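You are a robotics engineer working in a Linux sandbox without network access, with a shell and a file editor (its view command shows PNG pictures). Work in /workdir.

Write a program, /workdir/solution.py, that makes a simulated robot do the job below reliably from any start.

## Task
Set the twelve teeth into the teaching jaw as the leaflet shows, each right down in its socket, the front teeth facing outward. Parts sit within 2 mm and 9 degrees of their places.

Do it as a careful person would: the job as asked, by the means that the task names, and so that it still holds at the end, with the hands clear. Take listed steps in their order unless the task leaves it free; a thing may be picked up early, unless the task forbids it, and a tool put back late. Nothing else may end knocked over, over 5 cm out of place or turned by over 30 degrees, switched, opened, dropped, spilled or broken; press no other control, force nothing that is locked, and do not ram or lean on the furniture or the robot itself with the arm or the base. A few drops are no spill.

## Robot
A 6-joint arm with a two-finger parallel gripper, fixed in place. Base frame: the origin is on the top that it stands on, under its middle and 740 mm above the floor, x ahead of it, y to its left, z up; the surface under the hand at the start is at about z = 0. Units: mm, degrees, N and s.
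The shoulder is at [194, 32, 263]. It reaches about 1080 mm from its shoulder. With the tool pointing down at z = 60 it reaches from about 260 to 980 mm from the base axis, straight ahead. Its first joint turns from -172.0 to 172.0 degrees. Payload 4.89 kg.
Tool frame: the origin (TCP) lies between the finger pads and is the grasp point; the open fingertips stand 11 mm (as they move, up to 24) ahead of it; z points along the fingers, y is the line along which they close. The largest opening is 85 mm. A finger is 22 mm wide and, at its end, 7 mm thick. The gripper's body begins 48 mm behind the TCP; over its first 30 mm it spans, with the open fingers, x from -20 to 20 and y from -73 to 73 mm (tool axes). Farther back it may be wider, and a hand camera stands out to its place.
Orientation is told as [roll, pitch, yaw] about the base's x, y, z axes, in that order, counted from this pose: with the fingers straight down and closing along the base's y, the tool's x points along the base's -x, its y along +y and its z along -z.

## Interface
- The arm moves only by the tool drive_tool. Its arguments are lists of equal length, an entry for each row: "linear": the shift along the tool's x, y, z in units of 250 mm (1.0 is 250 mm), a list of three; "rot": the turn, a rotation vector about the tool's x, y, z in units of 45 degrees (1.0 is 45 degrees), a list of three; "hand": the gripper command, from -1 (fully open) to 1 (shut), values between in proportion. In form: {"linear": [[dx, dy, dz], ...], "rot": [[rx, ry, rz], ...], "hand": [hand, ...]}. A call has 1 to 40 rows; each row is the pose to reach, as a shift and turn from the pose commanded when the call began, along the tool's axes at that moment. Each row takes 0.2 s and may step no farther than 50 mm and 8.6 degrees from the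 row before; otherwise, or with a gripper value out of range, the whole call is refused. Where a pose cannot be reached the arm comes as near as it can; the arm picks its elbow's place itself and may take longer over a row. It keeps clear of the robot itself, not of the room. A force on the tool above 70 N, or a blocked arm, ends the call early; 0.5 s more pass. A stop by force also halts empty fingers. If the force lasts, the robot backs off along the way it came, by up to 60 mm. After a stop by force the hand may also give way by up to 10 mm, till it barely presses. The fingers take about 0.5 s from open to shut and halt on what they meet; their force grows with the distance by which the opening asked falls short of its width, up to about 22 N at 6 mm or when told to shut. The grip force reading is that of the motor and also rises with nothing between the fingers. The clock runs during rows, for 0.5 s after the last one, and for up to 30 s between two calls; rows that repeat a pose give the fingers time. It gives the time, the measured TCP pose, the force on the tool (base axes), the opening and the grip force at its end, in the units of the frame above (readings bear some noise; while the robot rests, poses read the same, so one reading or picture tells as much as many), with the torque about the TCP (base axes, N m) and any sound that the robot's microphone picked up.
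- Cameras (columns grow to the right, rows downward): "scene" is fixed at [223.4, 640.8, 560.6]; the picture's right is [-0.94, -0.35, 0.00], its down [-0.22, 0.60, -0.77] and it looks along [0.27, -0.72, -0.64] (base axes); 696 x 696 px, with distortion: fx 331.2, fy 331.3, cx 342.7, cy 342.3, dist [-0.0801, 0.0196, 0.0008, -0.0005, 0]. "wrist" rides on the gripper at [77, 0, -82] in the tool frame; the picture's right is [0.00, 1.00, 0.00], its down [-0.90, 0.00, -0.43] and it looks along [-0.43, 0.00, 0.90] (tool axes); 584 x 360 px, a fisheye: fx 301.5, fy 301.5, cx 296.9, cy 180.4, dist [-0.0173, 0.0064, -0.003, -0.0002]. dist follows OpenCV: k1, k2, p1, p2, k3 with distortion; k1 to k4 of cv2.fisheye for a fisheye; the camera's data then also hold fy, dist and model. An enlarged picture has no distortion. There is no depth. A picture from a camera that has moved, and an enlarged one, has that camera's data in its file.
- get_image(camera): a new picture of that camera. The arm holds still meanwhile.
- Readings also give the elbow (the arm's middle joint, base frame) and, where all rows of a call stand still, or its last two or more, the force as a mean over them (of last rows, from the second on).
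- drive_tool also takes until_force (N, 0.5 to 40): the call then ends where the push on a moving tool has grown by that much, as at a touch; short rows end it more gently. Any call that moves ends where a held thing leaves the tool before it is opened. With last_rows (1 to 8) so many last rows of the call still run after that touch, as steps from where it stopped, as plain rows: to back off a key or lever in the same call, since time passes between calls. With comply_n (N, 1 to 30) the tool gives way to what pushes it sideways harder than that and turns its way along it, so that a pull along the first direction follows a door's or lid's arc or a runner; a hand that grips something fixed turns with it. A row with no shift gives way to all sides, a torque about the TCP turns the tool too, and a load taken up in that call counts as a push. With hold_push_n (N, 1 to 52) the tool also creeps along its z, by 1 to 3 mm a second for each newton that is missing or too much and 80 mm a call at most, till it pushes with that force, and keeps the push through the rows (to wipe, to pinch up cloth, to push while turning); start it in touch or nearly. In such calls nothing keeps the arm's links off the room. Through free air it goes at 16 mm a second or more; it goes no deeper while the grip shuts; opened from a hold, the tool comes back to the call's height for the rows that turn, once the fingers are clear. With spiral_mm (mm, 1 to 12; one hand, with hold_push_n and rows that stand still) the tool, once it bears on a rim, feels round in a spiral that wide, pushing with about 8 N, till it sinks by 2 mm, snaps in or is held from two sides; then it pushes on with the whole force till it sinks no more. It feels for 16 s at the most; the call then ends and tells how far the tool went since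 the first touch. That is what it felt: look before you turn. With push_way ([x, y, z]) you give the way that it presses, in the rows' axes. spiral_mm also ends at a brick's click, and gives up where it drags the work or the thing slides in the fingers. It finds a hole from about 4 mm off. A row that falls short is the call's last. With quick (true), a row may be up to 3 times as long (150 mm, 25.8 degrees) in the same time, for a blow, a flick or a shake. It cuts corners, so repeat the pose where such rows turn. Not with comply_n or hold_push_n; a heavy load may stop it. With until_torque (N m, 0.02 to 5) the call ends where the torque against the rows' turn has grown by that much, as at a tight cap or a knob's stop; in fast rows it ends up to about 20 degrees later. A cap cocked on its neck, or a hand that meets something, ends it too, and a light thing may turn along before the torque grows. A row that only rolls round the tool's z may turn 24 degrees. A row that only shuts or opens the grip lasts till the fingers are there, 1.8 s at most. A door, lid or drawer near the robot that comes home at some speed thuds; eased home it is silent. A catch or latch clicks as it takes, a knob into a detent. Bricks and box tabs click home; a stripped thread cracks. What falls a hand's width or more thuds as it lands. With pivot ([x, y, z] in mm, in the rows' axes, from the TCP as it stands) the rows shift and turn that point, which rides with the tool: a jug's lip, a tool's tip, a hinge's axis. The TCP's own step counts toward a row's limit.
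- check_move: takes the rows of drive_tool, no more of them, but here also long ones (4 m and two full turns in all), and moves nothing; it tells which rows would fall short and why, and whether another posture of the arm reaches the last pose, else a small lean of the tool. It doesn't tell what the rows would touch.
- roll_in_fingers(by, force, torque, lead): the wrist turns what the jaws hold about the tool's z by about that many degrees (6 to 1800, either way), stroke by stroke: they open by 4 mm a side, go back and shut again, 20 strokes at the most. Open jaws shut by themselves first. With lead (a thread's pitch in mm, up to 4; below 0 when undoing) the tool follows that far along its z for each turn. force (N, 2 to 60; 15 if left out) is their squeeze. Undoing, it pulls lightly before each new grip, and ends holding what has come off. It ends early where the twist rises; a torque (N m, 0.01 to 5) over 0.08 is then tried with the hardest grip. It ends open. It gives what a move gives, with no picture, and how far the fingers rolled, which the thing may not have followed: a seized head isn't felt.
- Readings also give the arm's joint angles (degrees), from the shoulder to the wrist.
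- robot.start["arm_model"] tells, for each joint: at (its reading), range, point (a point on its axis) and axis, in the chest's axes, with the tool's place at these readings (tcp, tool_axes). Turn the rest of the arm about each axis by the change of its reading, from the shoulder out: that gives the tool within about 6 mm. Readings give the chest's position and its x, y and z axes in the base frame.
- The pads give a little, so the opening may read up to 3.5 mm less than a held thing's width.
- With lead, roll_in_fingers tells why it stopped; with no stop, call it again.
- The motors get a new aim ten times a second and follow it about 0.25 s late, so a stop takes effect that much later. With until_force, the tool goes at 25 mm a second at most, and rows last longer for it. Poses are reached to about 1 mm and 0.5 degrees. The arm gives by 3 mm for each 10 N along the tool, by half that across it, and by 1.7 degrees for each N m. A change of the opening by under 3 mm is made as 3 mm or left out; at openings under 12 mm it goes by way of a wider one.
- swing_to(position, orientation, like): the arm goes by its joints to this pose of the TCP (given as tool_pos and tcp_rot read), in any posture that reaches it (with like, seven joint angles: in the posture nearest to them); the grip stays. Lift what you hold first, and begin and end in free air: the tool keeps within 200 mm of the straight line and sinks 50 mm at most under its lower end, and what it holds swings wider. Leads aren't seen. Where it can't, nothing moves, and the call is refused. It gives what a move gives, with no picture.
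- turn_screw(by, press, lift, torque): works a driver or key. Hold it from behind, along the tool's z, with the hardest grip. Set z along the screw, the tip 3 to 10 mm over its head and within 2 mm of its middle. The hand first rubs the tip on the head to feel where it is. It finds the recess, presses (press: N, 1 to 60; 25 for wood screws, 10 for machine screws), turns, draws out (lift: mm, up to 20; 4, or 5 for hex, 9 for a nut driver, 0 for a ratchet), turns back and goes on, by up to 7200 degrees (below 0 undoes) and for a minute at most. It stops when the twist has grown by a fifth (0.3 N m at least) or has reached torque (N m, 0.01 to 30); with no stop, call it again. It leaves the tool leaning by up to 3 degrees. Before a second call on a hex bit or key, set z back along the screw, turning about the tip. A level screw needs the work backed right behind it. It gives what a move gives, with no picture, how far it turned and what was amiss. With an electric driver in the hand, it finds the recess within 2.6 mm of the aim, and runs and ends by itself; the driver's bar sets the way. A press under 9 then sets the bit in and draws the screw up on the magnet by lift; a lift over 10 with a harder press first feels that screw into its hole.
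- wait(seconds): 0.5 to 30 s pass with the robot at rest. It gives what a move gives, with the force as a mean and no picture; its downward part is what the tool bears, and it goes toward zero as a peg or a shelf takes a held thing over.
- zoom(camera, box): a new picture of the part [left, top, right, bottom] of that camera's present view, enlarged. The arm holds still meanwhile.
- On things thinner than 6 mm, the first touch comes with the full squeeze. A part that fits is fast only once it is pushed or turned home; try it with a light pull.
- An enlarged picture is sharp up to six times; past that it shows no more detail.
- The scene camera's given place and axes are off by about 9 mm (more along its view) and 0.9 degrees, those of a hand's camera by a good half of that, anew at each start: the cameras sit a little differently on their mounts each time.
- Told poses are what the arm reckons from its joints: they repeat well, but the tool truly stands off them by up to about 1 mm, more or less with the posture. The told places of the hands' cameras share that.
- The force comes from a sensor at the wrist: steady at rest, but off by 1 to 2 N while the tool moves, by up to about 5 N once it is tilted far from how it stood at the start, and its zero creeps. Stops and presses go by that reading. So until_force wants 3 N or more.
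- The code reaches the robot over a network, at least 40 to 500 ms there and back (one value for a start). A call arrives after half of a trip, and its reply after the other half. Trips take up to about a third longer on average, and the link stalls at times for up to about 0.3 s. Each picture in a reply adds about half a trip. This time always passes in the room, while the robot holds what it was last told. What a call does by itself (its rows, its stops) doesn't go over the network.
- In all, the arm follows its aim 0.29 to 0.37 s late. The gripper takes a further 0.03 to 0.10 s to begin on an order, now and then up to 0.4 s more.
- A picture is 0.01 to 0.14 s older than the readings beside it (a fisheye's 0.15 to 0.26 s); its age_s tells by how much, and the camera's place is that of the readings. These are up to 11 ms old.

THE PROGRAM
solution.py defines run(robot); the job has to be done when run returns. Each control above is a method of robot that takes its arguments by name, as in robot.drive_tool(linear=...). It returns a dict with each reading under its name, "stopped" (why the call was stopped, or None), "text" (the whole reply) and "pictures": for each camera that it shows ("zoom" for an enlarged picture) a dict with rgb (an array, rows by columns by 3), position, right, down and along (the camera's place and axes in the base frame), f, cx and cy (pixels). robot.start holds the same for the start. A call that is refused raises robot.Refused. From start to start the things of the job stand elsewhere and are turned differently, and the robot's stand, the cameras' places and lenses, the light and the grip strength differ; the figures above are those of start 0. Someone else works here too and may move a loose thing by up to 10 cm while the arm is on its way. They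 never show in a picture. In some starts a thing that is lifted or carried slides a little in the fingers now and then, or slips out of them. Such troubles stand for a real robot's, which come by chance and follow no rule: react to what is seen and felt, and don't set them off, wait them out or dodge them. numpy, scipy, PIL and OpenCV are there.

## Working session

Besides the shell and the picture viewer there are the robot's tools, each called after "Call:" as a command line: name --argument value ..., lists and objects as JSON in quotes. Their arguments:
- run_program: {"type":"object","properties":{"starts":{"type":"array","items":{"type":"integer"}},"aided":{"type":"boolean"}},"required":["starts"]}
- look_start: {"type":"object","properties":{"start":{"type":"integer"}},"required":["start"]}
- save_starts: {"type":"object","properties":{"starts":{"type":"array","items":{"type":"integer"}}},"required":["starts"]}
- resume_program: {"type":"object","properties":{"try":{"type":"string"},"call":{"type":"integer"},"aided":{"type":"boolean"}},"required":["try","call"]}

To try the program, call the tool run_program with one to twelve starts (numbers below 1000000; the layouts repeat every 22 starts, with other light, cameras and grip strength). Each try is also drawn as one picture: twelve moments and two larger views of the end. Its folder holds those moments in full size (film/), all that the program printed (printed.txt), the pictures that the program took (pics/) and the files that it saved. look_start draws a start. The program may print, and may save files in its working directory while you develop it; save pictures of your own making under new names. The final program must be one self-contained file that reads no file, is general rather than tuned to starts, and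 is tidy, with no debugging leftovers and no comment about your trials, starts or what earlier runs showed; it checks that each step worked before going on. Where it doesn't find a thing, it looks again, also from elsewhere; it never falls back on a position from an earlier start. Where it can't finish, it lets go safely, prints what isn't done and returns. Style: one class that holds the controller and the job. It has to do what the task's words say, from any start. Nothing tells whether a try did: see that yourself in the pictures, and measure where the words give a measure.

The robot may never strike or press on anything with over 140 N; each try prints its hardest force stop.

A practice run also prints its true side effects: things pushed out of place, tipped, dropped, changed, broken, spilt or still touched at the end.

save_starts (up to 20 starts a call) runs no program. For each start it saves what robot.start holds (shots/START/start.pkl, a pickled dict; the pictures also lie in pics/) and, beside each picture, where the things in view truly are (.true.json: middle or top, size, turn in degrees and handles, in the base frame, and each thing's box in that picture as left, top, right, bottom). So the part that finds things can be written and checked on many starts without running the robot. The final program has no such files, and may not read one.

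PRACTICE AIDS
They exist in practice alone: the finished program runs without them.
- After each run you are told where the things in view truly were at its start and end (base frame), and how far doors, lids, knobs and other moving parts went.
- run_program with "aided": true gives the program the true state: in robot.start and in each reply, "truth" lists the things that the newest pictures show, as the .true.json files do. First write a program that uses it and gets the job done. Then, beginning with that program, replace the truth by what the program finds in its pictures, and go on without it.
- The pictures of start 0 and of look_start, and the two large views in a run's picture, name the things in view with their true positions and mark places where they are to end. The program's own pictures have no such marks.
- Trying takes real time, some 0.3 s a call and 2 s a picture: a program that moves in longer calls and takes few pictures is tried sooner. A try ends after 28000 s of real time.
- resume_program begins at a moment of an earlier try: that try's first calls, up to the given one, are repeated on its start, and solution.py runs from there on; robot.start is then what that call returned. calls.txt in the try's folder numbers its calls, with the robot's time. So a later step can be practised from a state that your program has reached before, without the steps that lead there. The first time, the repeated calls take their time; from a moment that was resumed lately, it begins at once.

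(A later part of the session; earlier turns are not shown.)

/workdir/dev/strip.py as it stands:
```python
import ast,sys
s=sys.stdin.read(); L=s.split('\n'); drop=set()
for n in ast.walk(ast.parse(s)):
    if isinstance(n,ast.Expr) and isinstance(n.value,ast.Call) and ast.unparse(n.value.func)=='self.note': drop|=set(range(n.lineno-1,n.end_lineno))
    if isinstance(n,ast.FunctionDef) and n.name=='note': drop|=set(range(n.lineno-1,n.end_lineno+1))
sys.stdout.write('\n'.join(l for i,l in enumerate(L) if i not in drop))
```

Call:
run_program --starts '[359,401,409,396,397,398,400,405,407,408,411,416]' --aided true

```text
start 359: the program ran to its end; ended at 1204 s after 458 calls; force stops 0; side effects: none; picture: runs/046_start359/film.png
truly, at the start (base frame, mm): teaching jaw middle [522.0, -238.0, 43.0], turned -18.0 degrees; model incisor middle [599.0, -389.0, 36.0], turned 177.0 degrees; model incisor middle [690.0, -161.0, 24.0], turned -128.0 degrees; model incisor middle [829.0, -242.0, 36.0], turned -152.0 degrees; model incisor middle [708.0, -243.0, 36.0], turned -86.0 degrees; model canine middle [156.0, -351.0, 27.0], turned 124.0 degrees; model canine middle [216.0, -390.0, 39.0], turned 124.0 degrees; model premolar middle [421.0, -420.0, 34.0], turned 42.0 degrees; model premolar middle [627.0, -468.0, 10.0], turned 93.0 degrees; model premolar middle [313.0, -189.0, 22.0], turned -42.0 degrees; model premolar middle [470.0, -393.0, 34.0], turned 29.0 degrees; model molar middle [876.0, -342.0, 13.0], turned 92.0 degrees; model molar middle [359.0, -423.0, 34.0], turned -168.0 degrees; tooth board middle [519.0, -324.0, 14.0], turned 177.0 degrees
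truly, at the end (base frame, mm): teaching jaw middle [522.0, -238.0, 43.0], turned -18.0 degrees; model incisor middle [492.0, -296.0, 54.0], turned -32.0 degrees; model incisor middle [479.0, -281.0, 54.0], turned -62.0 degrees; model incisor middle [511.0, -302.0, 54.0], turned -5.0 degrees; model incisor middle [530.0, -298.0, 54.0], turned 24.0 degrees; model canine middle [472.0, -262.0, 57.0], turned -77.0 degrees; model canine middle [548.0, -286.0, 57.0], turned 40.0 degrees; model premolar middle [467.0, -216.0, 52.0], turned -88.0 degrees; model premolar middle [469.0, -239.0, 52.0], turned -84.0 degrees; model premolar middle [564.0, -271.0, 52.0], turned 48.0 degrees; model premolar middle [579.0, -252.0, 52.0], turned -128.0 degrees; model molar middle [467.0, -186.0, 52.0], turned 88.0 degrees; model molar middle [596.0, -229.0, 52.0], turned 55.0 degrees; tooth board middle [519.0, -324.0, 14.0], turned 177.0 degrees
cpu 126 seated 12

start 401: the program ran to its end; ended at 1274 s after 475 calls; force stops 0; side effects: none; picture: runs/046_start401/film.png
truly, at the start (base frame, mm): teaching jaw middle [348.0, -449.0, 43.0], turned -80.0 degrees; model incisor middle [180.0, -315.0, 6.0], turned 157.0 degrees; model incisor middle [308.0, -57.0, 9.0], turned -51.0 degrees; model incisor middle [419.0, -300.0, 36.0], turned 78.0 degrees; model incisor middle [392.0, -93.0, 24.0], turned -108.0 degrees; model canine middle [491.0, -721.0, 39.0], turned 20.0 degrees; model canine middle [242.0, -565.0, 27.0], turned -58.0 degrees; model premolar middle [487.0, -790.0, 22.0], turned 23.0 degrees; model premolar middle [340.0, -120.0, 34.0], turned -140.0 degrees; model premolar middle [521.0, -654.0, 22.0], turned -45.0 degrees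; model premolar middle [485.0, -478.0, 22.0], turned -48.0 degrees; model molar middle [449.0, -222.0, 22.0], turned -10.0 degrees; model molar middle [466.0, -625.0, 34.0], turned -53.0 degrees; leaflet middle [632.0, -363.0, 133.0], turned -80.0 degrees; tooth board middle [351.0, -448.0, 14.0], turned -80.0 degrees
truly, at the end (base frame, mm): teaching jaw middle [348.0, -449.0, 43.0], turned -80.0 degrees; model incisor middle [290.0, -431.0, 54.0], turned -123.0 degrees; model incisor middle [299.0, -484.0, 54.0], turned -36.0 degrees; model incisor middle [284.0, -450.0, 54.0], turned -93.0 degrees; model incisor middle [287.0, -469.0, 54.0], turned -67.0 degrees; model canine middle [318.0, -494.0, 57.0], turned -22.0 degrees; model canine middle [304.0, -416.0, 57.0], turned -138.0 degrees; model premolar middle [342.0, -390.0, 52.0], turned 29.0 degrees; model premolar middle [323.0, -402.0, 52.0], turned -147.0 degrees; model premolar middle [340.0, -501.0, 52.0], turned 166.0 degrees; model premolar middle [362.0, -506.0, 52.0], turned 170.0 degrees; model molar middle [392.0, -510.0, 52.0], turned -6.0 degrees; model molar middle [369.0, -377.0, 52.0], turned 26.0 degrees; tooth board middle [351.0, -448.0, 14.0], turned -80.0 degrees; leaflet middle [632.0, -363.0, 133.0], turned -80.0 degrees
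cpu 195 seated 12

start 409: the program ran to its end; ended at 1340 s after 500 calls; force stops 0; side effects: none; picture: runs/046_start409/film.png
truly, at the start (base frame, mm): teaching jaw middle [524.0, -269.0, 43.0], turned 177.0 degrees; model incisor middle [725.0, -416.0, 9.0], turned -39.0 degrees; model incisor middle [694.0, -366.0, 36.0], turned -21.0 degrees; model incisor middle [887.0, -242.0, 24.0], turned -67.0 degrees; model incisor middle [670.0, -149.0, 24.0], turned -72.0 degrees; model canine middle [167.0, -342.0, 27.0], turned -141.0 degrees; model canine middle [242.0, -361.0, 39.0], turned 89.0 degrees; model premolar middle [550.0, -394.0, 22.0], turned -104.0 degrees; model premolar middle [812.0, -197.0, 34.0], turned 142.0 degrees; model premolar middle [180.0, -241.0, 14.0], turned -175.0 degrees; model premolar middle [142.0, -296.0, 22.0], turned 101.0 degrees; model molar middle [883.0, -306.0, 22.0], turned 83.0 degrees; model molar middle [339.0, -388.0, 22.0], turned -163.0 degrees; leaflet middle [519.0, -540.0, 133.0], turned 174.0 degrees
truly, at the end (base frame, mm): teaching jaw middle [524.0, -269.0, 43.0], turned 177.0 degrees; model incisor middle [501.0, -212.0, 54.0], turned -140.0 degrees; model incisor middle [537.0, -206.0, 54.0], turned 164.0 degrees; model incisor middle [554.0, -216.0, 54.0], turned 134.0 degrees; model incisor middle [518.0, -204.0, 54.0], turned -169.0 degrees; model canine middle [566.0, -234.0, 57.0], turned 119.0 degrees; model canine middle [487.0, -229.0, 57.0], turned -123.0 degrees; model premolar middle [465.0, -270.0, 52.0], turned -111.0 degrees; model premolar middle [582.0, -277.0, 52.0], turned 106.0 degrees; model premolar middle [575.0, -255.0, 52.0], turned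 111.0 degrees; model premolar middle [475.0, -249.0, 52.0], turned 63.0 degrees; model molar middle [455.0, -298.0, 52.0], turned -109.0 degrees; model molar middle [590.0, -305.0, 52.0], turned -77.0 degrees; tooth board middle [524.0, -272.0, 14.0], turned 177.0 degrees; leaflet middle [519.0, -540.0, 133.0], turned 174.0 degrees
Trouble: the arm stopped on its way: stopped in row 12: the held thing left the tool; the commanded pose is no
cpu 193 seated 12

start 396: the program ran to its end; ended at 1112 s after 424 calls; force stops 0; side effects: none; picture: runs/046_start396/film.png
truly, at the start (base frame, mm): teaching jaw middle [587.0, -146.0, 43.0], turned -166.0 degrees; model incisor middle [751.0, -189.0, 36.0], turned -64.0 degrees; model incisor middle [939.0, -183.0, 24.0], turned 95.0 degrees; model incisor middle [904.0, 49.0, 24.0], turned -58.0 degrees; model incisor middle [938.0, -117.0, 24.0], turned -146.0 degrees; model canine middle [277.0, -133.0, 39.0], turned 179.0 degrees; model canine middle [441.0, -30.0, 9.0], turned 62.0 degrees; model premolar middle [575.0, 6.0, 22.0], turned 80.0 degrees; model premolar middle [799.0, -3.0, 34.0], turned 135.0 degrees; model premolar middle [366.0, -314.0, 34.0], turned -121.0 degrees; model premolar middle [171.0, -233.0, 8.0], turned 173.0 degrees; model molar middle [793.0, -230.0, 22.0], turned -177.0 degrees; model molar middle [448.0, -293.0, 34.0], turned -29.0 degrees; tooth board middle [588.0, -149.0, 14.0], turned -166.0 degrees; leaflet middle [699.0, -396.0, 133.0], turned -164.0 degrees
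truly, at the end (base frame, mm): teaching jaw middle [587.0, -146.0, 43.0], turned -166.0 degrees; model incisor middle [599.0, -87.0, 54.0], turned 152.0 degrees; model incisor middle [562.0, -86.0, 54.0], turned -152.0 degrees; model incisor middle [581.0, -82.0, 54.0], turned -177.0 degrees; model incisor middle [548.0, -100.0, 54.0], turned -122.0 degrees; model canine middle [539.0, -119.0, 57.0], turned -108.0 degrees; model canine middle [616.0, -99.0, 57.0], turned 135.0 degrees; model premolar middle [531.0, -165.0, 52.0], turned -95.0 degrees; model premolar middle [534.0, -141.0, 52.0], turned -99.0 degrees; model premolar middle [645.0, -136.0, 52.0], turned -56.0 degrees; model premolar middle [632.0, -117.0, 52.0], turned 128.0 degrees; model molar middle [529.0, -194.0, 52.0], turned -92.0 degrees; model molar middle [660.0, -161.0, 52.0], turned 121.0 degrees; tooth board middle [588.0, -149.0, 14.0], turned -166.0 degrees; leaflet middle [699.0, -396.0, 133.0], turned -164.0 degrees
cpu 48 seated 12

start 397: the program ran to its end; ended at 1270 s after 489 calls; force stops 0; side effects: none; picture: runs/046_start397/film.png
truly, at the start (base frame, mm): teaching jaw middle [427.0, -299.0, 43.0], turned 171.0 degrees; model incisor middle [804.0, -435.0, 24.0], turned -107.0 degrees; model incisor middle [697.0, -430.0, 36.0], turned 146.0 degrees; model incisor middle [744.0, -266.0, 36.0], turned -74.0 degrees; model incisor middle [644.0, -209.0, 24.0], turned -70.0 degrees; model canine middle [81.0, -292.0, 27.0], turned -122.0 degrees; model canine middle [338.0, -414.0, 27.0], turned 3.0 degrees; model premolar middle [200.0, -180.0, 34.0], turned 23.0 degrees; model premolar middle [831.0, -332.0, 22.0], turned -100.0 degrees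; model premolar middle [142.0, -370.0, 34.0], turned 104.0 degrees; model premolar middle [255.0, -199.0, 34.0], turned -151.0 degrees; model molar middle [561.0, -150.0, 22.0], turned -11.0 degrees; model molar middle [238.0, -407.0, 17.0], turned -36.0 degrees; tooth board middle [426.0, -302.0, 14.0], turned 171.0 degrees; leaflet middle [421.0, -559.0, 133.0], turned 169.0 degrees
truly, at the end (base frame, mm): teaching jaw middle [426.0, -299.0, 43.0], turned 171.0 degrees; model incisor middle [445.0, -237.0, 54.0], turned 158.0 degrees; model incisor middle [461.0, -249.0, 54.0], turned 129.0 degrees; model incisor middle [426.0, -234.0, 54.0], turned -173.0 degrees; model incisor middle [408.0, -241.0, 54.0], turned -145.0 degrees; model canine middle [471.0, -267.0, 57.0], turned 113.0 degrees; model canine middle [393.0, -256.0, 57.0], turned -129.0 degrees; model premolar middle [484.0, -312.0, 53.0], turned -79.0 degrees; model premolar middle [379.0, -274.0, 52.0], turned 58.0 degrees; model premolar middle [368.0, -295.0, 52.0], turned -118.0 degrees; model premolar middle [478.0, -289.0, 52.0], turned -75.0 degrees; model molar middle [354.0, -321.0, 52.0], turned 65.0 degrees; model molar middle [488.0, -341.0, 52.0], turned -82.0 degrees; tooth board middle [426.0, -302.0, 14.0], turned 171.0 degrees; leaflet middle [421.0, -560.0, 133.0], turned 170.0 degrees
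Trouble: the arm stopped on its way: stopped in row 12: the held thing left the tool; the commanded pose is no
Trouble: the arm stopped on its way: stopped in row 6: the held thing left the tool; the commanded pose is now
cpu 133 seated 12

start 398: the program ran to its end; ended at 1092 s after 416 calls; force stops 0; side effects: none; picture: runs/046_start398/film.png
truly, at the start (base frame, mm): teaching jaw middle [577.0, -262.0, 43.0], turned 165.0 degrees; model incisor middle [834.0, -385.0, 6.0], turned 44.0 degrees; model incisor middle [647.0, -102.0, 36.0], turned -1.0 degrees; model incisor middle [937.0, -136.0, 24.0], turned 113.0 degrees; model incisor middle [737.0, -82.0, 36.0], turned -3.0 degrees; model canine middle [242.0, -315.0, 27.0], turned 94.0 degrees; model canine middle [659.0, -63.0, 27.0], turned 90.0 degrees; model premolar middle [275.0, -370.0, 22.0], turned -166.0 degrees; model premolar middle [850.0, -97.0, 34.0], turned 130.0 degrees; model premolar middle [213.0, -265.0, 22.0], turned 53.0 degrees; model premolar middle [378.0, -307.0, 34.0], turned 33.0 degrees; model molar middle [801.0, -49.0, 22.0], turned 160.0 degrees; model molar middle [334.0, -110.0, 22.0], turned 90.0 degrees; tooth board middle [570.0, -208.0, 14.0], turned -173.0 degrees; leaflet middle [606.0, -499.0, 133.0], turned -173.0 degrees
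truly, at the end (base frame, mm): teaching jaw middle [577.0, -263.0, 43.0], turned 165.0 degrees; model incisor middle [566.0, -203.0, 54.0], turned -152.0 degrees; model incisor middle [584.0, -198.0, 54.0], turned 178.0 degrees; model incisor middle [603.0, -203.0, 54.0], turned 152.0 degrees; model incisor middle [617.0, -217.0, 54.0], turned 122.0 degrees; model canine middle [549.0, -216.0, 57.0], turned -136.0 degrees; model canine middle [626.0, -236.0, 57.0], turned 107.0 degrees; model premolar middle [519.0, -252.0, 52.0], turned 56.0 degrees; model premolar middle [633.0, -282.0, 52.0], turned -85.0 degrees; model premolar middle [630.0, -259.0, 52.0], turned -81.0 degrees; model premolar middle [534.0, -233.0, 52.0], turned -129.0 degrees; model molar middle [504.0, -277.0, 52.0], turned 59.0 degrees; model molar middle [634.0, -312.0, 52.0], turned 91.0 degrees; tooth board middle [570.0, -208.0, 14.0], turned -173.0 degrees; leaflet middle [606.0, -499.0, 133.0], turned -173.0 degrees
cpu 50 seated 12

start 400: the program ran to its end; ended at 1142 s after 442 calls; force stops 0; side effects: none; picture: runs/046_start400/film.png
truly, at the start (base frame, mm): teaching jaw middle [576.0, -146.0, 43.0], turned -166.0 degrees; model incisor middle [451.0, 32.0, 24.0], turned -118.0 degrees; model incisor middle [471.0, -10.0, 36.0], turned 82.0 degrees; model incisor middle [852.0, 54.0, 24.0], turned 4.0 degrees; model incisor middle [666.0, 95.0, 6.0], turned -22.0 degrees; model canine middle [209.0, -237.0, 27.0], turned 26.0 degrees; model canine middle [536.0, 36.0, 39.0], turned 67.0 degrees; model premolar middle [641.0, 12.0, 34.0], turned 59.0 degrees; model premolar middle [907.0, -82.0, 22.0], turned -123.0 degrees; model premolar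 middle [558.0, -24.0, 34.0], turned 178.0 degrees; model premolar middle [188.0, -201.0, 22.0], turned 87.0 degrees; model molar middle [812.0, -108.0, 34.0], turned 84.0 degrees; model molar middle [264.0, -306.0, 13.0], turned 23.0 degrees; tooth board middle [537.0, -78.0, 14.0], turned -166.0 degrees
truly, at the end (base frame, mm): teaching jaw middle [576.0, -146.0, 43.0], turned -166.0 degrees; model incisor middle [551.0, -87.0, 54.0], turned -150.0 degrees; model incisor middle [570.0, -82.0, 54.0], turned -178.0 degrees; model incisor middle [537.0, -100.0, 54.0], turned -122.0 degrees; model incisor middle [588.0, -86.0, 54.0], turned 153.0 degrees; model canine middle [605.0, -100.0, 57.0], turned 136.0 degrees; model canine middle [528.0, -119.0, 57.0], turned -107.0 degrees; model premolar middle [523.0, -142.0, 52.0], turned -99.0 degrees; model premolar middle [520.0, -165.0, 52.0], turned 86.0 degrees; model premolar middle [634.0, -136.0, 52.0], turned -56.0 degrees; model premolar middle [620.0, -117.0, 52.0], turned -52.0 degrees; model molar middle [519.0, -195.0, 52.0], turned -92.0 degrees; model molar middle [650.0, -161.0, 52.0], turned 120.0 degrees; leaflet middle [565.0, -367.0, 133.0], turned -166.0 degrees; tooth board middle [537.0, -78.0, 14.0], turned -166.0 degrees
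cpu 66 seated 12

start 405: the program ran to its end; ended at 1186 s after 437 calls; force stops 0; side effects: none; picture: runs/046_start405/film.png
truly, at the start (base frame, mm): teaching jaw middle [501.0, -205.0, 43.0], turned -43.0 degrees; model incisor middle [459.0, -38.0, 36.0], turned -112.0 degrees; model incisor middle [552.0, -24.0, 24.0], turned 145.0 degrees; model incisor middle [331.0, 126.0, 24.0], turned -130.0 degrees; model incisor middle [352.0, -228.0, 24.0], turned 53.0 degrees; model canine middle [539.0, -377.0, 39.0], turned -139.0 degrees; model canine middle [873.0, -298.0, 11.0], turned -134.0 degrees; model premolar middle [672.0, -249.0, 35.0], turned -102.0 degrees; model premolar middle [375.0, 21.0, 35.0], turned 97.0 degrees; model premolar middle [667.0, -468.0, 35.0], turned 154.0 degrees; model premolar middle [808.0, -423.0, 23.0], turned -72.0 degrees; model molar middle [270.0, -96.0, 34.0], turned -116.0 degrees; model molar middle [734.0, -370.0, 34.0], turned -43.0 degrees; leaflet middle [646.0, 78.0, 133.0], turned -48.0 degrees; tooth board middle [503.0, -203.0, 14.0], turned -43.0 degrees
truly, at the end (base frame, mm): teaching jaw middle [501.0, -205.0, 43.0], turned -43.0 degrees; model incisor middle [444.0, -226.0, 54.0], turned -86.0 degrees; model incisor middle [483.0, -263.0, 54.0], turned 0.0 degrees; model incisor middle [464.0, -258.0, 54.0], turned -29.0 degrees; model incisor middle [451.0, -245.0, 54.0], turned -57.0 degrees; model canine middle [504.0, -260.0, 57.0], turned 15.0 degrees; model canine middle [446.0, -206.0, 57.0], turned -103.0 degrees; model premolar middle [452.0, -183.0, 53.0], turned 71.0 degrees; model premolar middle [461.0, -162.0, 53.0], turned -114.0 degrees;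 model premolar middle [547.0, -242.0, 53.0], turned 28.0 degrees; model premolar middle [526.0, -252.0, 53.0], turned -157.0 degrees; model molar middle [474.0, -135.0, 52.0], turned -116.0 degrees; model molar middle [573.0, -228.0, 52.0], turned -149.0 degrees; tooth board middle [503.0, -203.0, 14.0], turned -43.0 degrees; leaflet middle [646.0, 78.0, 133.0], turned -48.0 degrees
cpu 55 seated 12

start 407: the program ran to its end; ended at 1291 s after 497 calls; force stops 0; side effects: none; picture: runs/046_start407/film.png
truly, at the start (base frame, mm): teaching jaw middle [584.0, -9.0, 43.0], turned -72.0 degrees; model incisor middle [665.0, 236.0, 24.0], turned -15.0 degrees; model incisor middle [827.0, 32.0, 24.0], turned 64.0 degrees; model incisor middle [906.0, 201.0, 24.0], turned 122.0 degrees; model incisor middle [887.0, 80.0, 24.0], turned 129.0 degrees; model canine middle [359.0, 8.0, 39.0], turned -69.0 degrees; model canine middle [570.0, 227.0, 9.0], turned 11.0 degrees; model premolar middle [459.0, 111.0, 22.0], turned 38.0 degrees; model premolar middle [786.0, 260.0, 34.0], turned -116.0 degrees; model premolar middle [367.0, -230.0, 22.0], turned 156.0 degrees; model premolar middle [333.0, -28.0, 34.0], turned 13.0 degrees; model molar middle [772.0, 308.0, 22.0], turned -68.0 degrees; model molar middle [308.0, -204.0, 13.0], turned 94.0 degrees; tooth board middle [603.0, 46.0, 14.0], turned -149.0 degrees; leaflet middle [753.0, -200.0, 133.0], turned -147.0 degrees
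truly, at the end (base frame, mm): teaching jaw middle [584.0, -9.0, 43.0], turned -72.0 degrees; model incisor middle [524.0, 0.0, 54.0], turned -115.0 degrees; model incisor middle [540.0, -51.0, 54.0], turned -28.0 degrees; model incisor middle [520.0, -19.0, 54.0], turned -86.0 degrees; model incisor middle [527.0, -38.0, 54.0], turned -59.0 degrees; model canine middle [561.0, -58.0, 57.0], turned -14.0 degrees; model canine middle [536.0, 17.0, 57.0], turned -131.0 degrees; model premolar middle [552.0, 34.0, 52.0], turned -138.0 degrees; model premolar middle [570.0, 49.0, 52.0], turned 37.0 degrees; model premolar middle [606.0, -63.0, 52.0], turned -1.0 degrees; model premolar middle [583.0, -61.0, 52.0], turned 174.0 degrees; model molar middle [636.0, -63.0, 52.0], turned -178.0 degrees; model molar middle [594.0, 65.0, 52.0], turned -146.0 degrees; tooth board middle [603.0, 46.0, 14.0], turned -149.0 degrees; leaflet middle [753.0, -200.0, 133.0], turned -147.0 degrees
Trouble: the arm stopped on its way: stopped in row 7: the held thing left the tool; the commanded pose is now
cpu 148 seated 12

start 408: the program ran to its end; ended at 1302 s after 468 calls; force stops 0; side effects: none; picture: runs/046_start408/film.png
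truly, at the start (base frame, mm): teaching jaw middle [275.0, 541.0, 43.0], turned 85.0 degrees; model incisor middle [335.0, 221.0, 36.0], turned -174.0 degrees; model incisor middle [127.0, 284.0, 24.0], turned 86.0 degrees; model incisor middle [351.0, 256.0, 36.0], turned -18.0 degrees; model incisor middle [167.0, 399.0, 36.0], turned 60.0 degrees; model canine middle [163.0, 739.0, 13.0], turned 63.0 degrees; model canine middle [104.0, 591.0, 27.0], turned -171.0 degrees; model premolar middle [176.0, 843.0, 23.0], turned -11.0 degrees; model premolar middle [94.0, 231.0, 10.0], turned -89.0 degrees; model premolar middle [378.0, 838.0, 35.0], turned -106.0 degrees; model premolar middle [108.0, 681.0, 23.0], turned -3.0 degrees; model molar middle [377.0, 295.0, 22.0], turned -177.0 degrees; model molar middle [369.0, 779.0, 34.0], turned 169.0 degrees; leaflet middle [-39.0, 526.0, 133.0], turned 87.0 degrees; tooth board middle [272.0, 542.0, 14.0], turned 85.0 degrees
truly, at the end (base frame, mm): teaching jaw middle [275.0, 541.0, 43.0], turned 85.0 degrees; model incisor middle [339.0, 545.0, 54.0], turned 100.0 degrees; model incisor middle [327.0, 510.0, 54.0], turned 42.0 degrees; model incisor middle [337.0, 525.0, 54.0], turned 72.0 degrees; model incisor middle [331.0, 563.0, 54.0], turned 128.0 degrees; model canine middle [309.0, 498.0, 57.0], turned 26.0 degrees; model canine middle [316.0, 577.0, 57.0], turned 143.0 degrees; model premolar middle [276.0, 600.0, 53.0], turned -25.0 degrees; model premolar middle [288.0, 490.0, 53.0], turned -162.0 degrees; model premolar middle [265.0, 483.0, 53.0], turned -166.0 degrees; model premolar middle [297.0, 589.0, 53.0], turned -29.0 degrees; model molar middle [248.0, 611.0, 52.0], turned -21.0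 degrees; model molar middle [236.0, 477.0, 52.0], turned -169.0 degrees; tooth board middle [272.0, 542.0, 14.0], turned 85.0 degrees; leaflet middle [-39.0, 526.0, 133.0], turned 87.0 degrees
cpu 196 seated 12

start 411: the program ran to its end; ended at 1064 s after 411 calls; force stops 0; side effects: none; picture: runs/046_start411/film.png
truly, at the start (base frame, mm): teaching jaw middle [474.0, -257.0, 43.0], turned -20.0 degrees; model incisor middle [730.0, -273.0, 36.0], turned -110.0 degrees; model incisor middle [599.0, -432.0, 36.0], turned -64.0 degrees; model incisor middle [838.0, -281.0, 24.0], turned 174.0 degrees; model incisor middle [849.0, -350.0, 24.0], turned 152.0 degrees; model canine middle [267.0, -156.0, 27.0], turned -105.0 degrees; model canine middle [176.0, -359.0, 39.0], turned 168.0 degrees; model premolar middle [283.0, -204.0, 34.0], turned 52.0 degrees; model premolar middle [643.0, -216.0, 22.0], turned 111.0 degrees; model premolar middle [323.0, -408.0, 34.0], turned 158.0 degrees; model premolar middle [157.0, -400.0, 22.0], turned 92.0 degrees; model molar middle [710.0, -457.0, 34.0], turned 86.0 degrees; model molar middle [98.0, -293.0, 22.0], turned -104.0 degrees; tooth board middle [472.0, -322.0, 14.0], turned 171.0 degrees; leaflet middle [497.0, -590.0, 133.0], turned 169.0 degrees
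truly, at the end (base frame, mm): teaching jaw middle [474.0, -257.0, 43.0], turned -20.0 degrees; model incisor middle [443.0, -314.0, 54.0], turned -34.0 degrees; model incisor middle [431.0, -299.0, 54.0], turned -63.0 degrees; model incisor middle [461.0, -321.0, 54.0], turned -7.0 degrees; model incisor middle [481.0, -317.0, 54.0], turned 23.0 degrees; model canine middle [423.0, -279.0, 57.0], turned -78.0 degrees; model canine middle [498.0, -306.0, 57.0], turned 39.0 degrees; model premolar middle [421.0, -233.0, 52.0], turned -91.0 degrees; model premolar middle [421.0, -256.0, 52.0], turned -87.0 degrees; model premolar middle [515.0, -291.0, 52.0], turned -134.0 degrees; model premolar middle [531.0, -273.0, 52.0], turned -129.0 degrees; model molar middle [549.0, -249.0, 52.0], turned -126.0 degrees; model molar middle [421.0, -203.0, 52.0], turned -94.0 degrees; tooth board middle [472.0, -322.0, 14.0], turned 171.0 degrees
cpu 55 seated 12

start 416: the program ran to its end; ended at 1111 s after 428 calls; force stops 0; side effects: none; picture: runs/046_start416/film.png
truly, at the start (base frame, mm): teaching jaw middle [443.0, -385.0, 43.0], turned -20.0 degrees; model incisor middle [441.0, -520.0, 24.0], turned 75.0 degrees; model incisor middle [765.0, -504.0, 24.0], turned 27.0 degrees; model incisor middle [818.0, -473.0, 24.0], turned -65.0 degrees; model incisor middle [662.0, -324.0, 24.0], turned 143.0 degrees; model canine middle [296.0, -275.0, 39.0], turned -163.0 degrees; model canine middle [193.0, -506.0, 10.0], turned -11.0 degrees; model premolar middle [273.0, -394.0, 34.0], turned 166.0 degrees; model premolar middle [802.0, -533.0, 22.0], turned 31.0 degrees; model premolar middle [96.0, -328.0, 22.0], turned -130.0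 degrees; model premolar middle [267.0, -449.0, 34.0], turned -5.0 degrees; model molar middle [686.0, -322.0, 13.0], turned 156.0 degrees; model molar middle [248.0, -241.0, 34.0], turned -60.0 degrees; tooth board middle [443.0, -399.0, 14.0], turned 166.0 degrees; leaflet middle [422.0, -686.0, 133.0], turned 171.0 degrees
truly, at the end (base frame, mm): teaching jaw middle [443.0, -385.0, 43.0], turned -20.0 degrees; model incisor middle [430.0, -448.0, 54.0], turned -8.0 degrees; model incisor middle [412.0, -441.0, 54.0], turned -33.0 degrees; model incisor middle [399.0, -427.0, 54.0], turned -64.0 degrees; model incisor middle [449.0, -446.0, 54.0], turned 23.0 degrees; model canine middle [467.0, -434.0, 57.0], turned 38.0 degrees; model canine middle [393.0, -407.0, 57.0], turned -80.0 degrees; model premolar middle [390.0, -384.0, 52.0], turned -87.0 degrees; model premolar middle [500.0, -401.0, 52.0], turned 50.0 degrees; model premolar middle [389.0, -360.0, 52.0], turned -91.0 degrees; model premolar middle [484.0, -418.0, 52.0], turned -134.0 degrees; model molar middle [391.0, -331.0, 52.0], turned -94.0 degrees; model molar middle [518.0, -378.0, 52.0], turned -126.0 degrees; tooth board middle [443.0, -399.0, 14.0], turned 166.0 degrees; leaflet middle [422.0, -686.0, 133.0], turned 171.0 degrees
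cpu 57 seated 12
```

```bash
cd /workdir && cp -r src keep/src_046 2>/dev/null; python3 dev/sum.py 046 | head -80; cat mk.sh; ./mk.sh final; wc -l solution.py; awk 'length>120' solution.py | wc -l; grep -n "note\|pickle\|open(" solution.py | head -20; python3 -m pyflakes solution.py 2>&1 | head
```

```text
== 046_start359 calls 459 found 12 plans mT115 m12 mH73 m12 p10 p10 p11 pT146 pH78 p10 c16 c16 i20 i21 i22 i23
   252 held 0.80 0.80 87.00 (1.35 -0.21 2.40) (0.01 0.30 3.12)
   own: 12 seated, worst 0.5 mm 2.3 deg; truth worst 1.2 mm tilt 3 yaw 1 jaw z 50.0
== 046_start396 calls 425 found 12 plans m12 m12 p10 p10 p10 p63 c40 ch85 c16 i20 i21 i22 i25
   312 check 0.87 (0.91 0.84) (-0.30 0.64 1.42) (-0.19 -0.25 1.33)
   own: 12 seated, worst 1.1 mm 4.5 deg; truth worst 1.3 mm tilt 0 yaw 1 jaw z 49.6
== 046_start397 calls 490 found 14 plans m12 mT112 mh96 m19 p10 p56 p32 p10 c26 cH92 c35 i20 i20 i20 i22 i40
   181 PRINT Trouble: the arm stopped on its way: stopped in row 12: the held thing left the tool; the commanded pose is now the measured one.
   275 sink (0.23 -1.32 7.72) stopped in row 15: the force o (0.10 1.30 0.90)
   346 held 0.53 0.53 70.00 (-0.16 -0.13 -0.04) (0.00 0.03 -0.10)
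   403 PRINT Trouble: the arm stopped on its way: stopped in row 6: the held thing left the tool; the commanded pose is now the measured one.
   own: 12 seated, worst 0.8 mm 3.7 deg; truth worst 1.1 mm tilt 4 yaw 3 jaw z 50.2
== 046_start398 calls 417 found 12 plans m12 m22 p10 p10 p10 p17 c19 c16 ih120 i20 i21 i22 i23
   184 jaw 0.86 80.00 (0.05 -1.10 -0.00) -0.11
   222 jaw 0.90 105.00 (-0.09 -1.19 0.00) 0.10
   241 jaw 0.94 181.00 (-0.22 1.08 0.00) -0.04
   261 jaw 0.90 124.00 (0.02 -1.02 -0.00) 0.11
   405 jaw 0.51 84.00 (-0.16 0.09 0.00) -0.10
   own: 12 seated, worst 0.7 mm 1.5 deg; truth worst 1.3 mm tilt 0 yaw 1 jaw z 50.0
== 046_start400 calls 443 found 12 plans mh79 m12 m12 p10 p10 p61 p10 c16 c56 i20 i21 i24 ih99 i23
   own: 12 seated, worst 0.5 mm 3.3 deg; truth worst 1.2 mm tilt 0 yaw 3 jaw z 50.3
== 046_start401 calls 476 found 12 plans m12 m12 p10 p10 p10 p15 c16 c16 i20 iT210 i21 iT95 ih128 i22 i23 i59
   351 check 0.87 (0.81 0.92) (-1.21 -1.28 -0.26) (0.72 -0.09 -0.43)
   462 check 0.81 (0.73 0.81 0.87 0.84) (-0.09 -1.09 0.02) (5.59 -0.06 0.55)
   474 jaw 0.54 107.00 (-0.03 0.13 0.00) 0.01
   own: 12 seated, worst 0.7 mm 1.8 deg; truth worst 1.9 mm tilt 4 yaw 1 jaw z 50.5
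== 046_start405 calls 438 found 12 plans mH60 m12 m13 p10 p11 p10 p10 ch109 c16 c16 i29 i21 i24 i24
   own: 12 seated, worst 0.6 mm 2.0 deg; truth worst 1.4 mm tilt 0 yaw 1 jaw z 50.3
== 046_start407 calls 498 found 13 plans m12 mh115 m12 p10 p10 p21 p10 ch88 c24 c16 i20 i22 i22 i24 iT195 ih130 i24
   410 PRINT Trouble: the arm stopped on its way: stopped in row 7: the held thing left the tool; the commanded pose is now the measured one.
   own: 12 seated, worst 0.5 mm 1.4 deg; truth worst 0.8 mm tilt 0 yaw 1 jaw z 50.0
== 046_start408 calls 469 found 12 plans m12 m12 p10 p10 pT149 p10 pH74 p10 c16 cT205 cH81 c16 i20 i20 i50 i24
   own: 12 seated, worst 0.7 mm 1.5 deg; truth worst 0.9 mm tilt 0 yaw 2 jaw z 50.2
== 046_start409 calls 501 found 13 plans m12 m12 p10 p10 p15 pT106 p53 c16 c16 i20 iT198 i20 i21 ih127 i23 ih127 i24
   330 PRINT Trouble: the arm stopped on its way: stopped in row 12: the held thing left the tool; the commanded pose is now the measured one.
   own: 12 seated, worst 0.7 mm 3.0 deg; truth worst 1.3 mm tilt 0 yaw 2 jaw z 50.1
== 046_start411 calls 412 found 12 plans m12 mH55 m12 p10 p16 p10 p10 c16 c51 i20 i21 i21 i21
   315 jaw 0.86 159.00 (-0.71 -0.73 -0.00) -0.06
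   own: 12 seated, worst 0.8 mm 1.2 deg; truth worst 1.9 mm tilt 0 yaw 1 jaw z 49.8
== 046_start416 calls 429 found 12 plans m18 mH81 m12 p20 p43 p10 p10 cT93 c16 c16 i20 i23 i23 i24
   76 found molar 0.59 0.09 3
   own: 12 seated, worst 0.6 mm 1.4 deg; truth worst 0.9 mm tilt 0 yaw 1 jaw z 50.0
#!/bin/sh
cd /workdir
if [ "$1" = final ]; then cat src/a_* src/b_* src/c_* | python3 dev/strip.py > solution.py; else cat src/a_* src/b_* src/c_* dev/hook.py > solution.py; fi
python3 -m py_compile solution.py && wc -l solution.py
1844 solution.py
1844 solution.py
0
python3.13: No module named pyflakes
```

```bash
cd /workdir; cat dev/judge.py
```

```text
"""stdin: start jawx jawy jawyaw then x y z yaw for 4 incisors, 2 canines, 4 premolars, 2 molars. argv: run prefix"""
exec(open('/workdir/dev/lib.py').read())
Z={'molar':52,'premolar':52.4,'canine':57,'incisor':54}; K=['incisor']*4+['canine']*2+['premolar']*4+['molar']*2
for l in sys.stdin:
    v=np.array(l.split(),float); st=int(v[0]); J=flat(v[1],v[2],50,v[3])@flat(0,4.6); T=v[4:].reshape(12,4); E=[]
    for s in jaw_shape().sockets:
        P=J@s.pose; c=np.append(P[:2,3],Z[s.kind]); t=min((t for t,k in zip(T,K) if k==s.kind),key=lambda t:length(t[:3]-c))
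        E.append((length(t[:3]-c),abs((t[3]-yaw_of(P)+90)%(360 if TEETH[s.kind].keyed else 180)-90)))
    order=[]
    for f in sorted(glob.glob('/workdir/runs/%s_start%d/pics/*zoom*.json'%(sys.argv[1],st)),key=lambda f:int(os.path.basename(f).split('_')[0])):
        p=json.load(open(f))
        if 'position' not in p: continue
        C=camera_pose(p); z=C[:3,:3]@(0,-.43,.9); x=C[:3,:3]@(0,-.9,-.43); tip=C[:3,3]-77*x+100*z
        s=min(jaw_shape().sockets,key=lambda s:length((J@s.pose)[:2,3]-tip[:2]))
        if tip[2]<101 and length((J@s.pose)[:2,3]-tip[:2])<14 and (not order or order[-1] is not s): order.append(s)
    print(st,'worst %.1f mm %.0f deg'%tuple(np.max(E,0)),''.join(s.kind[0] for s in order))
```

```bash
cd /workdir && cp solution.py keep/final_v2.py
```

```text
(no output)
```

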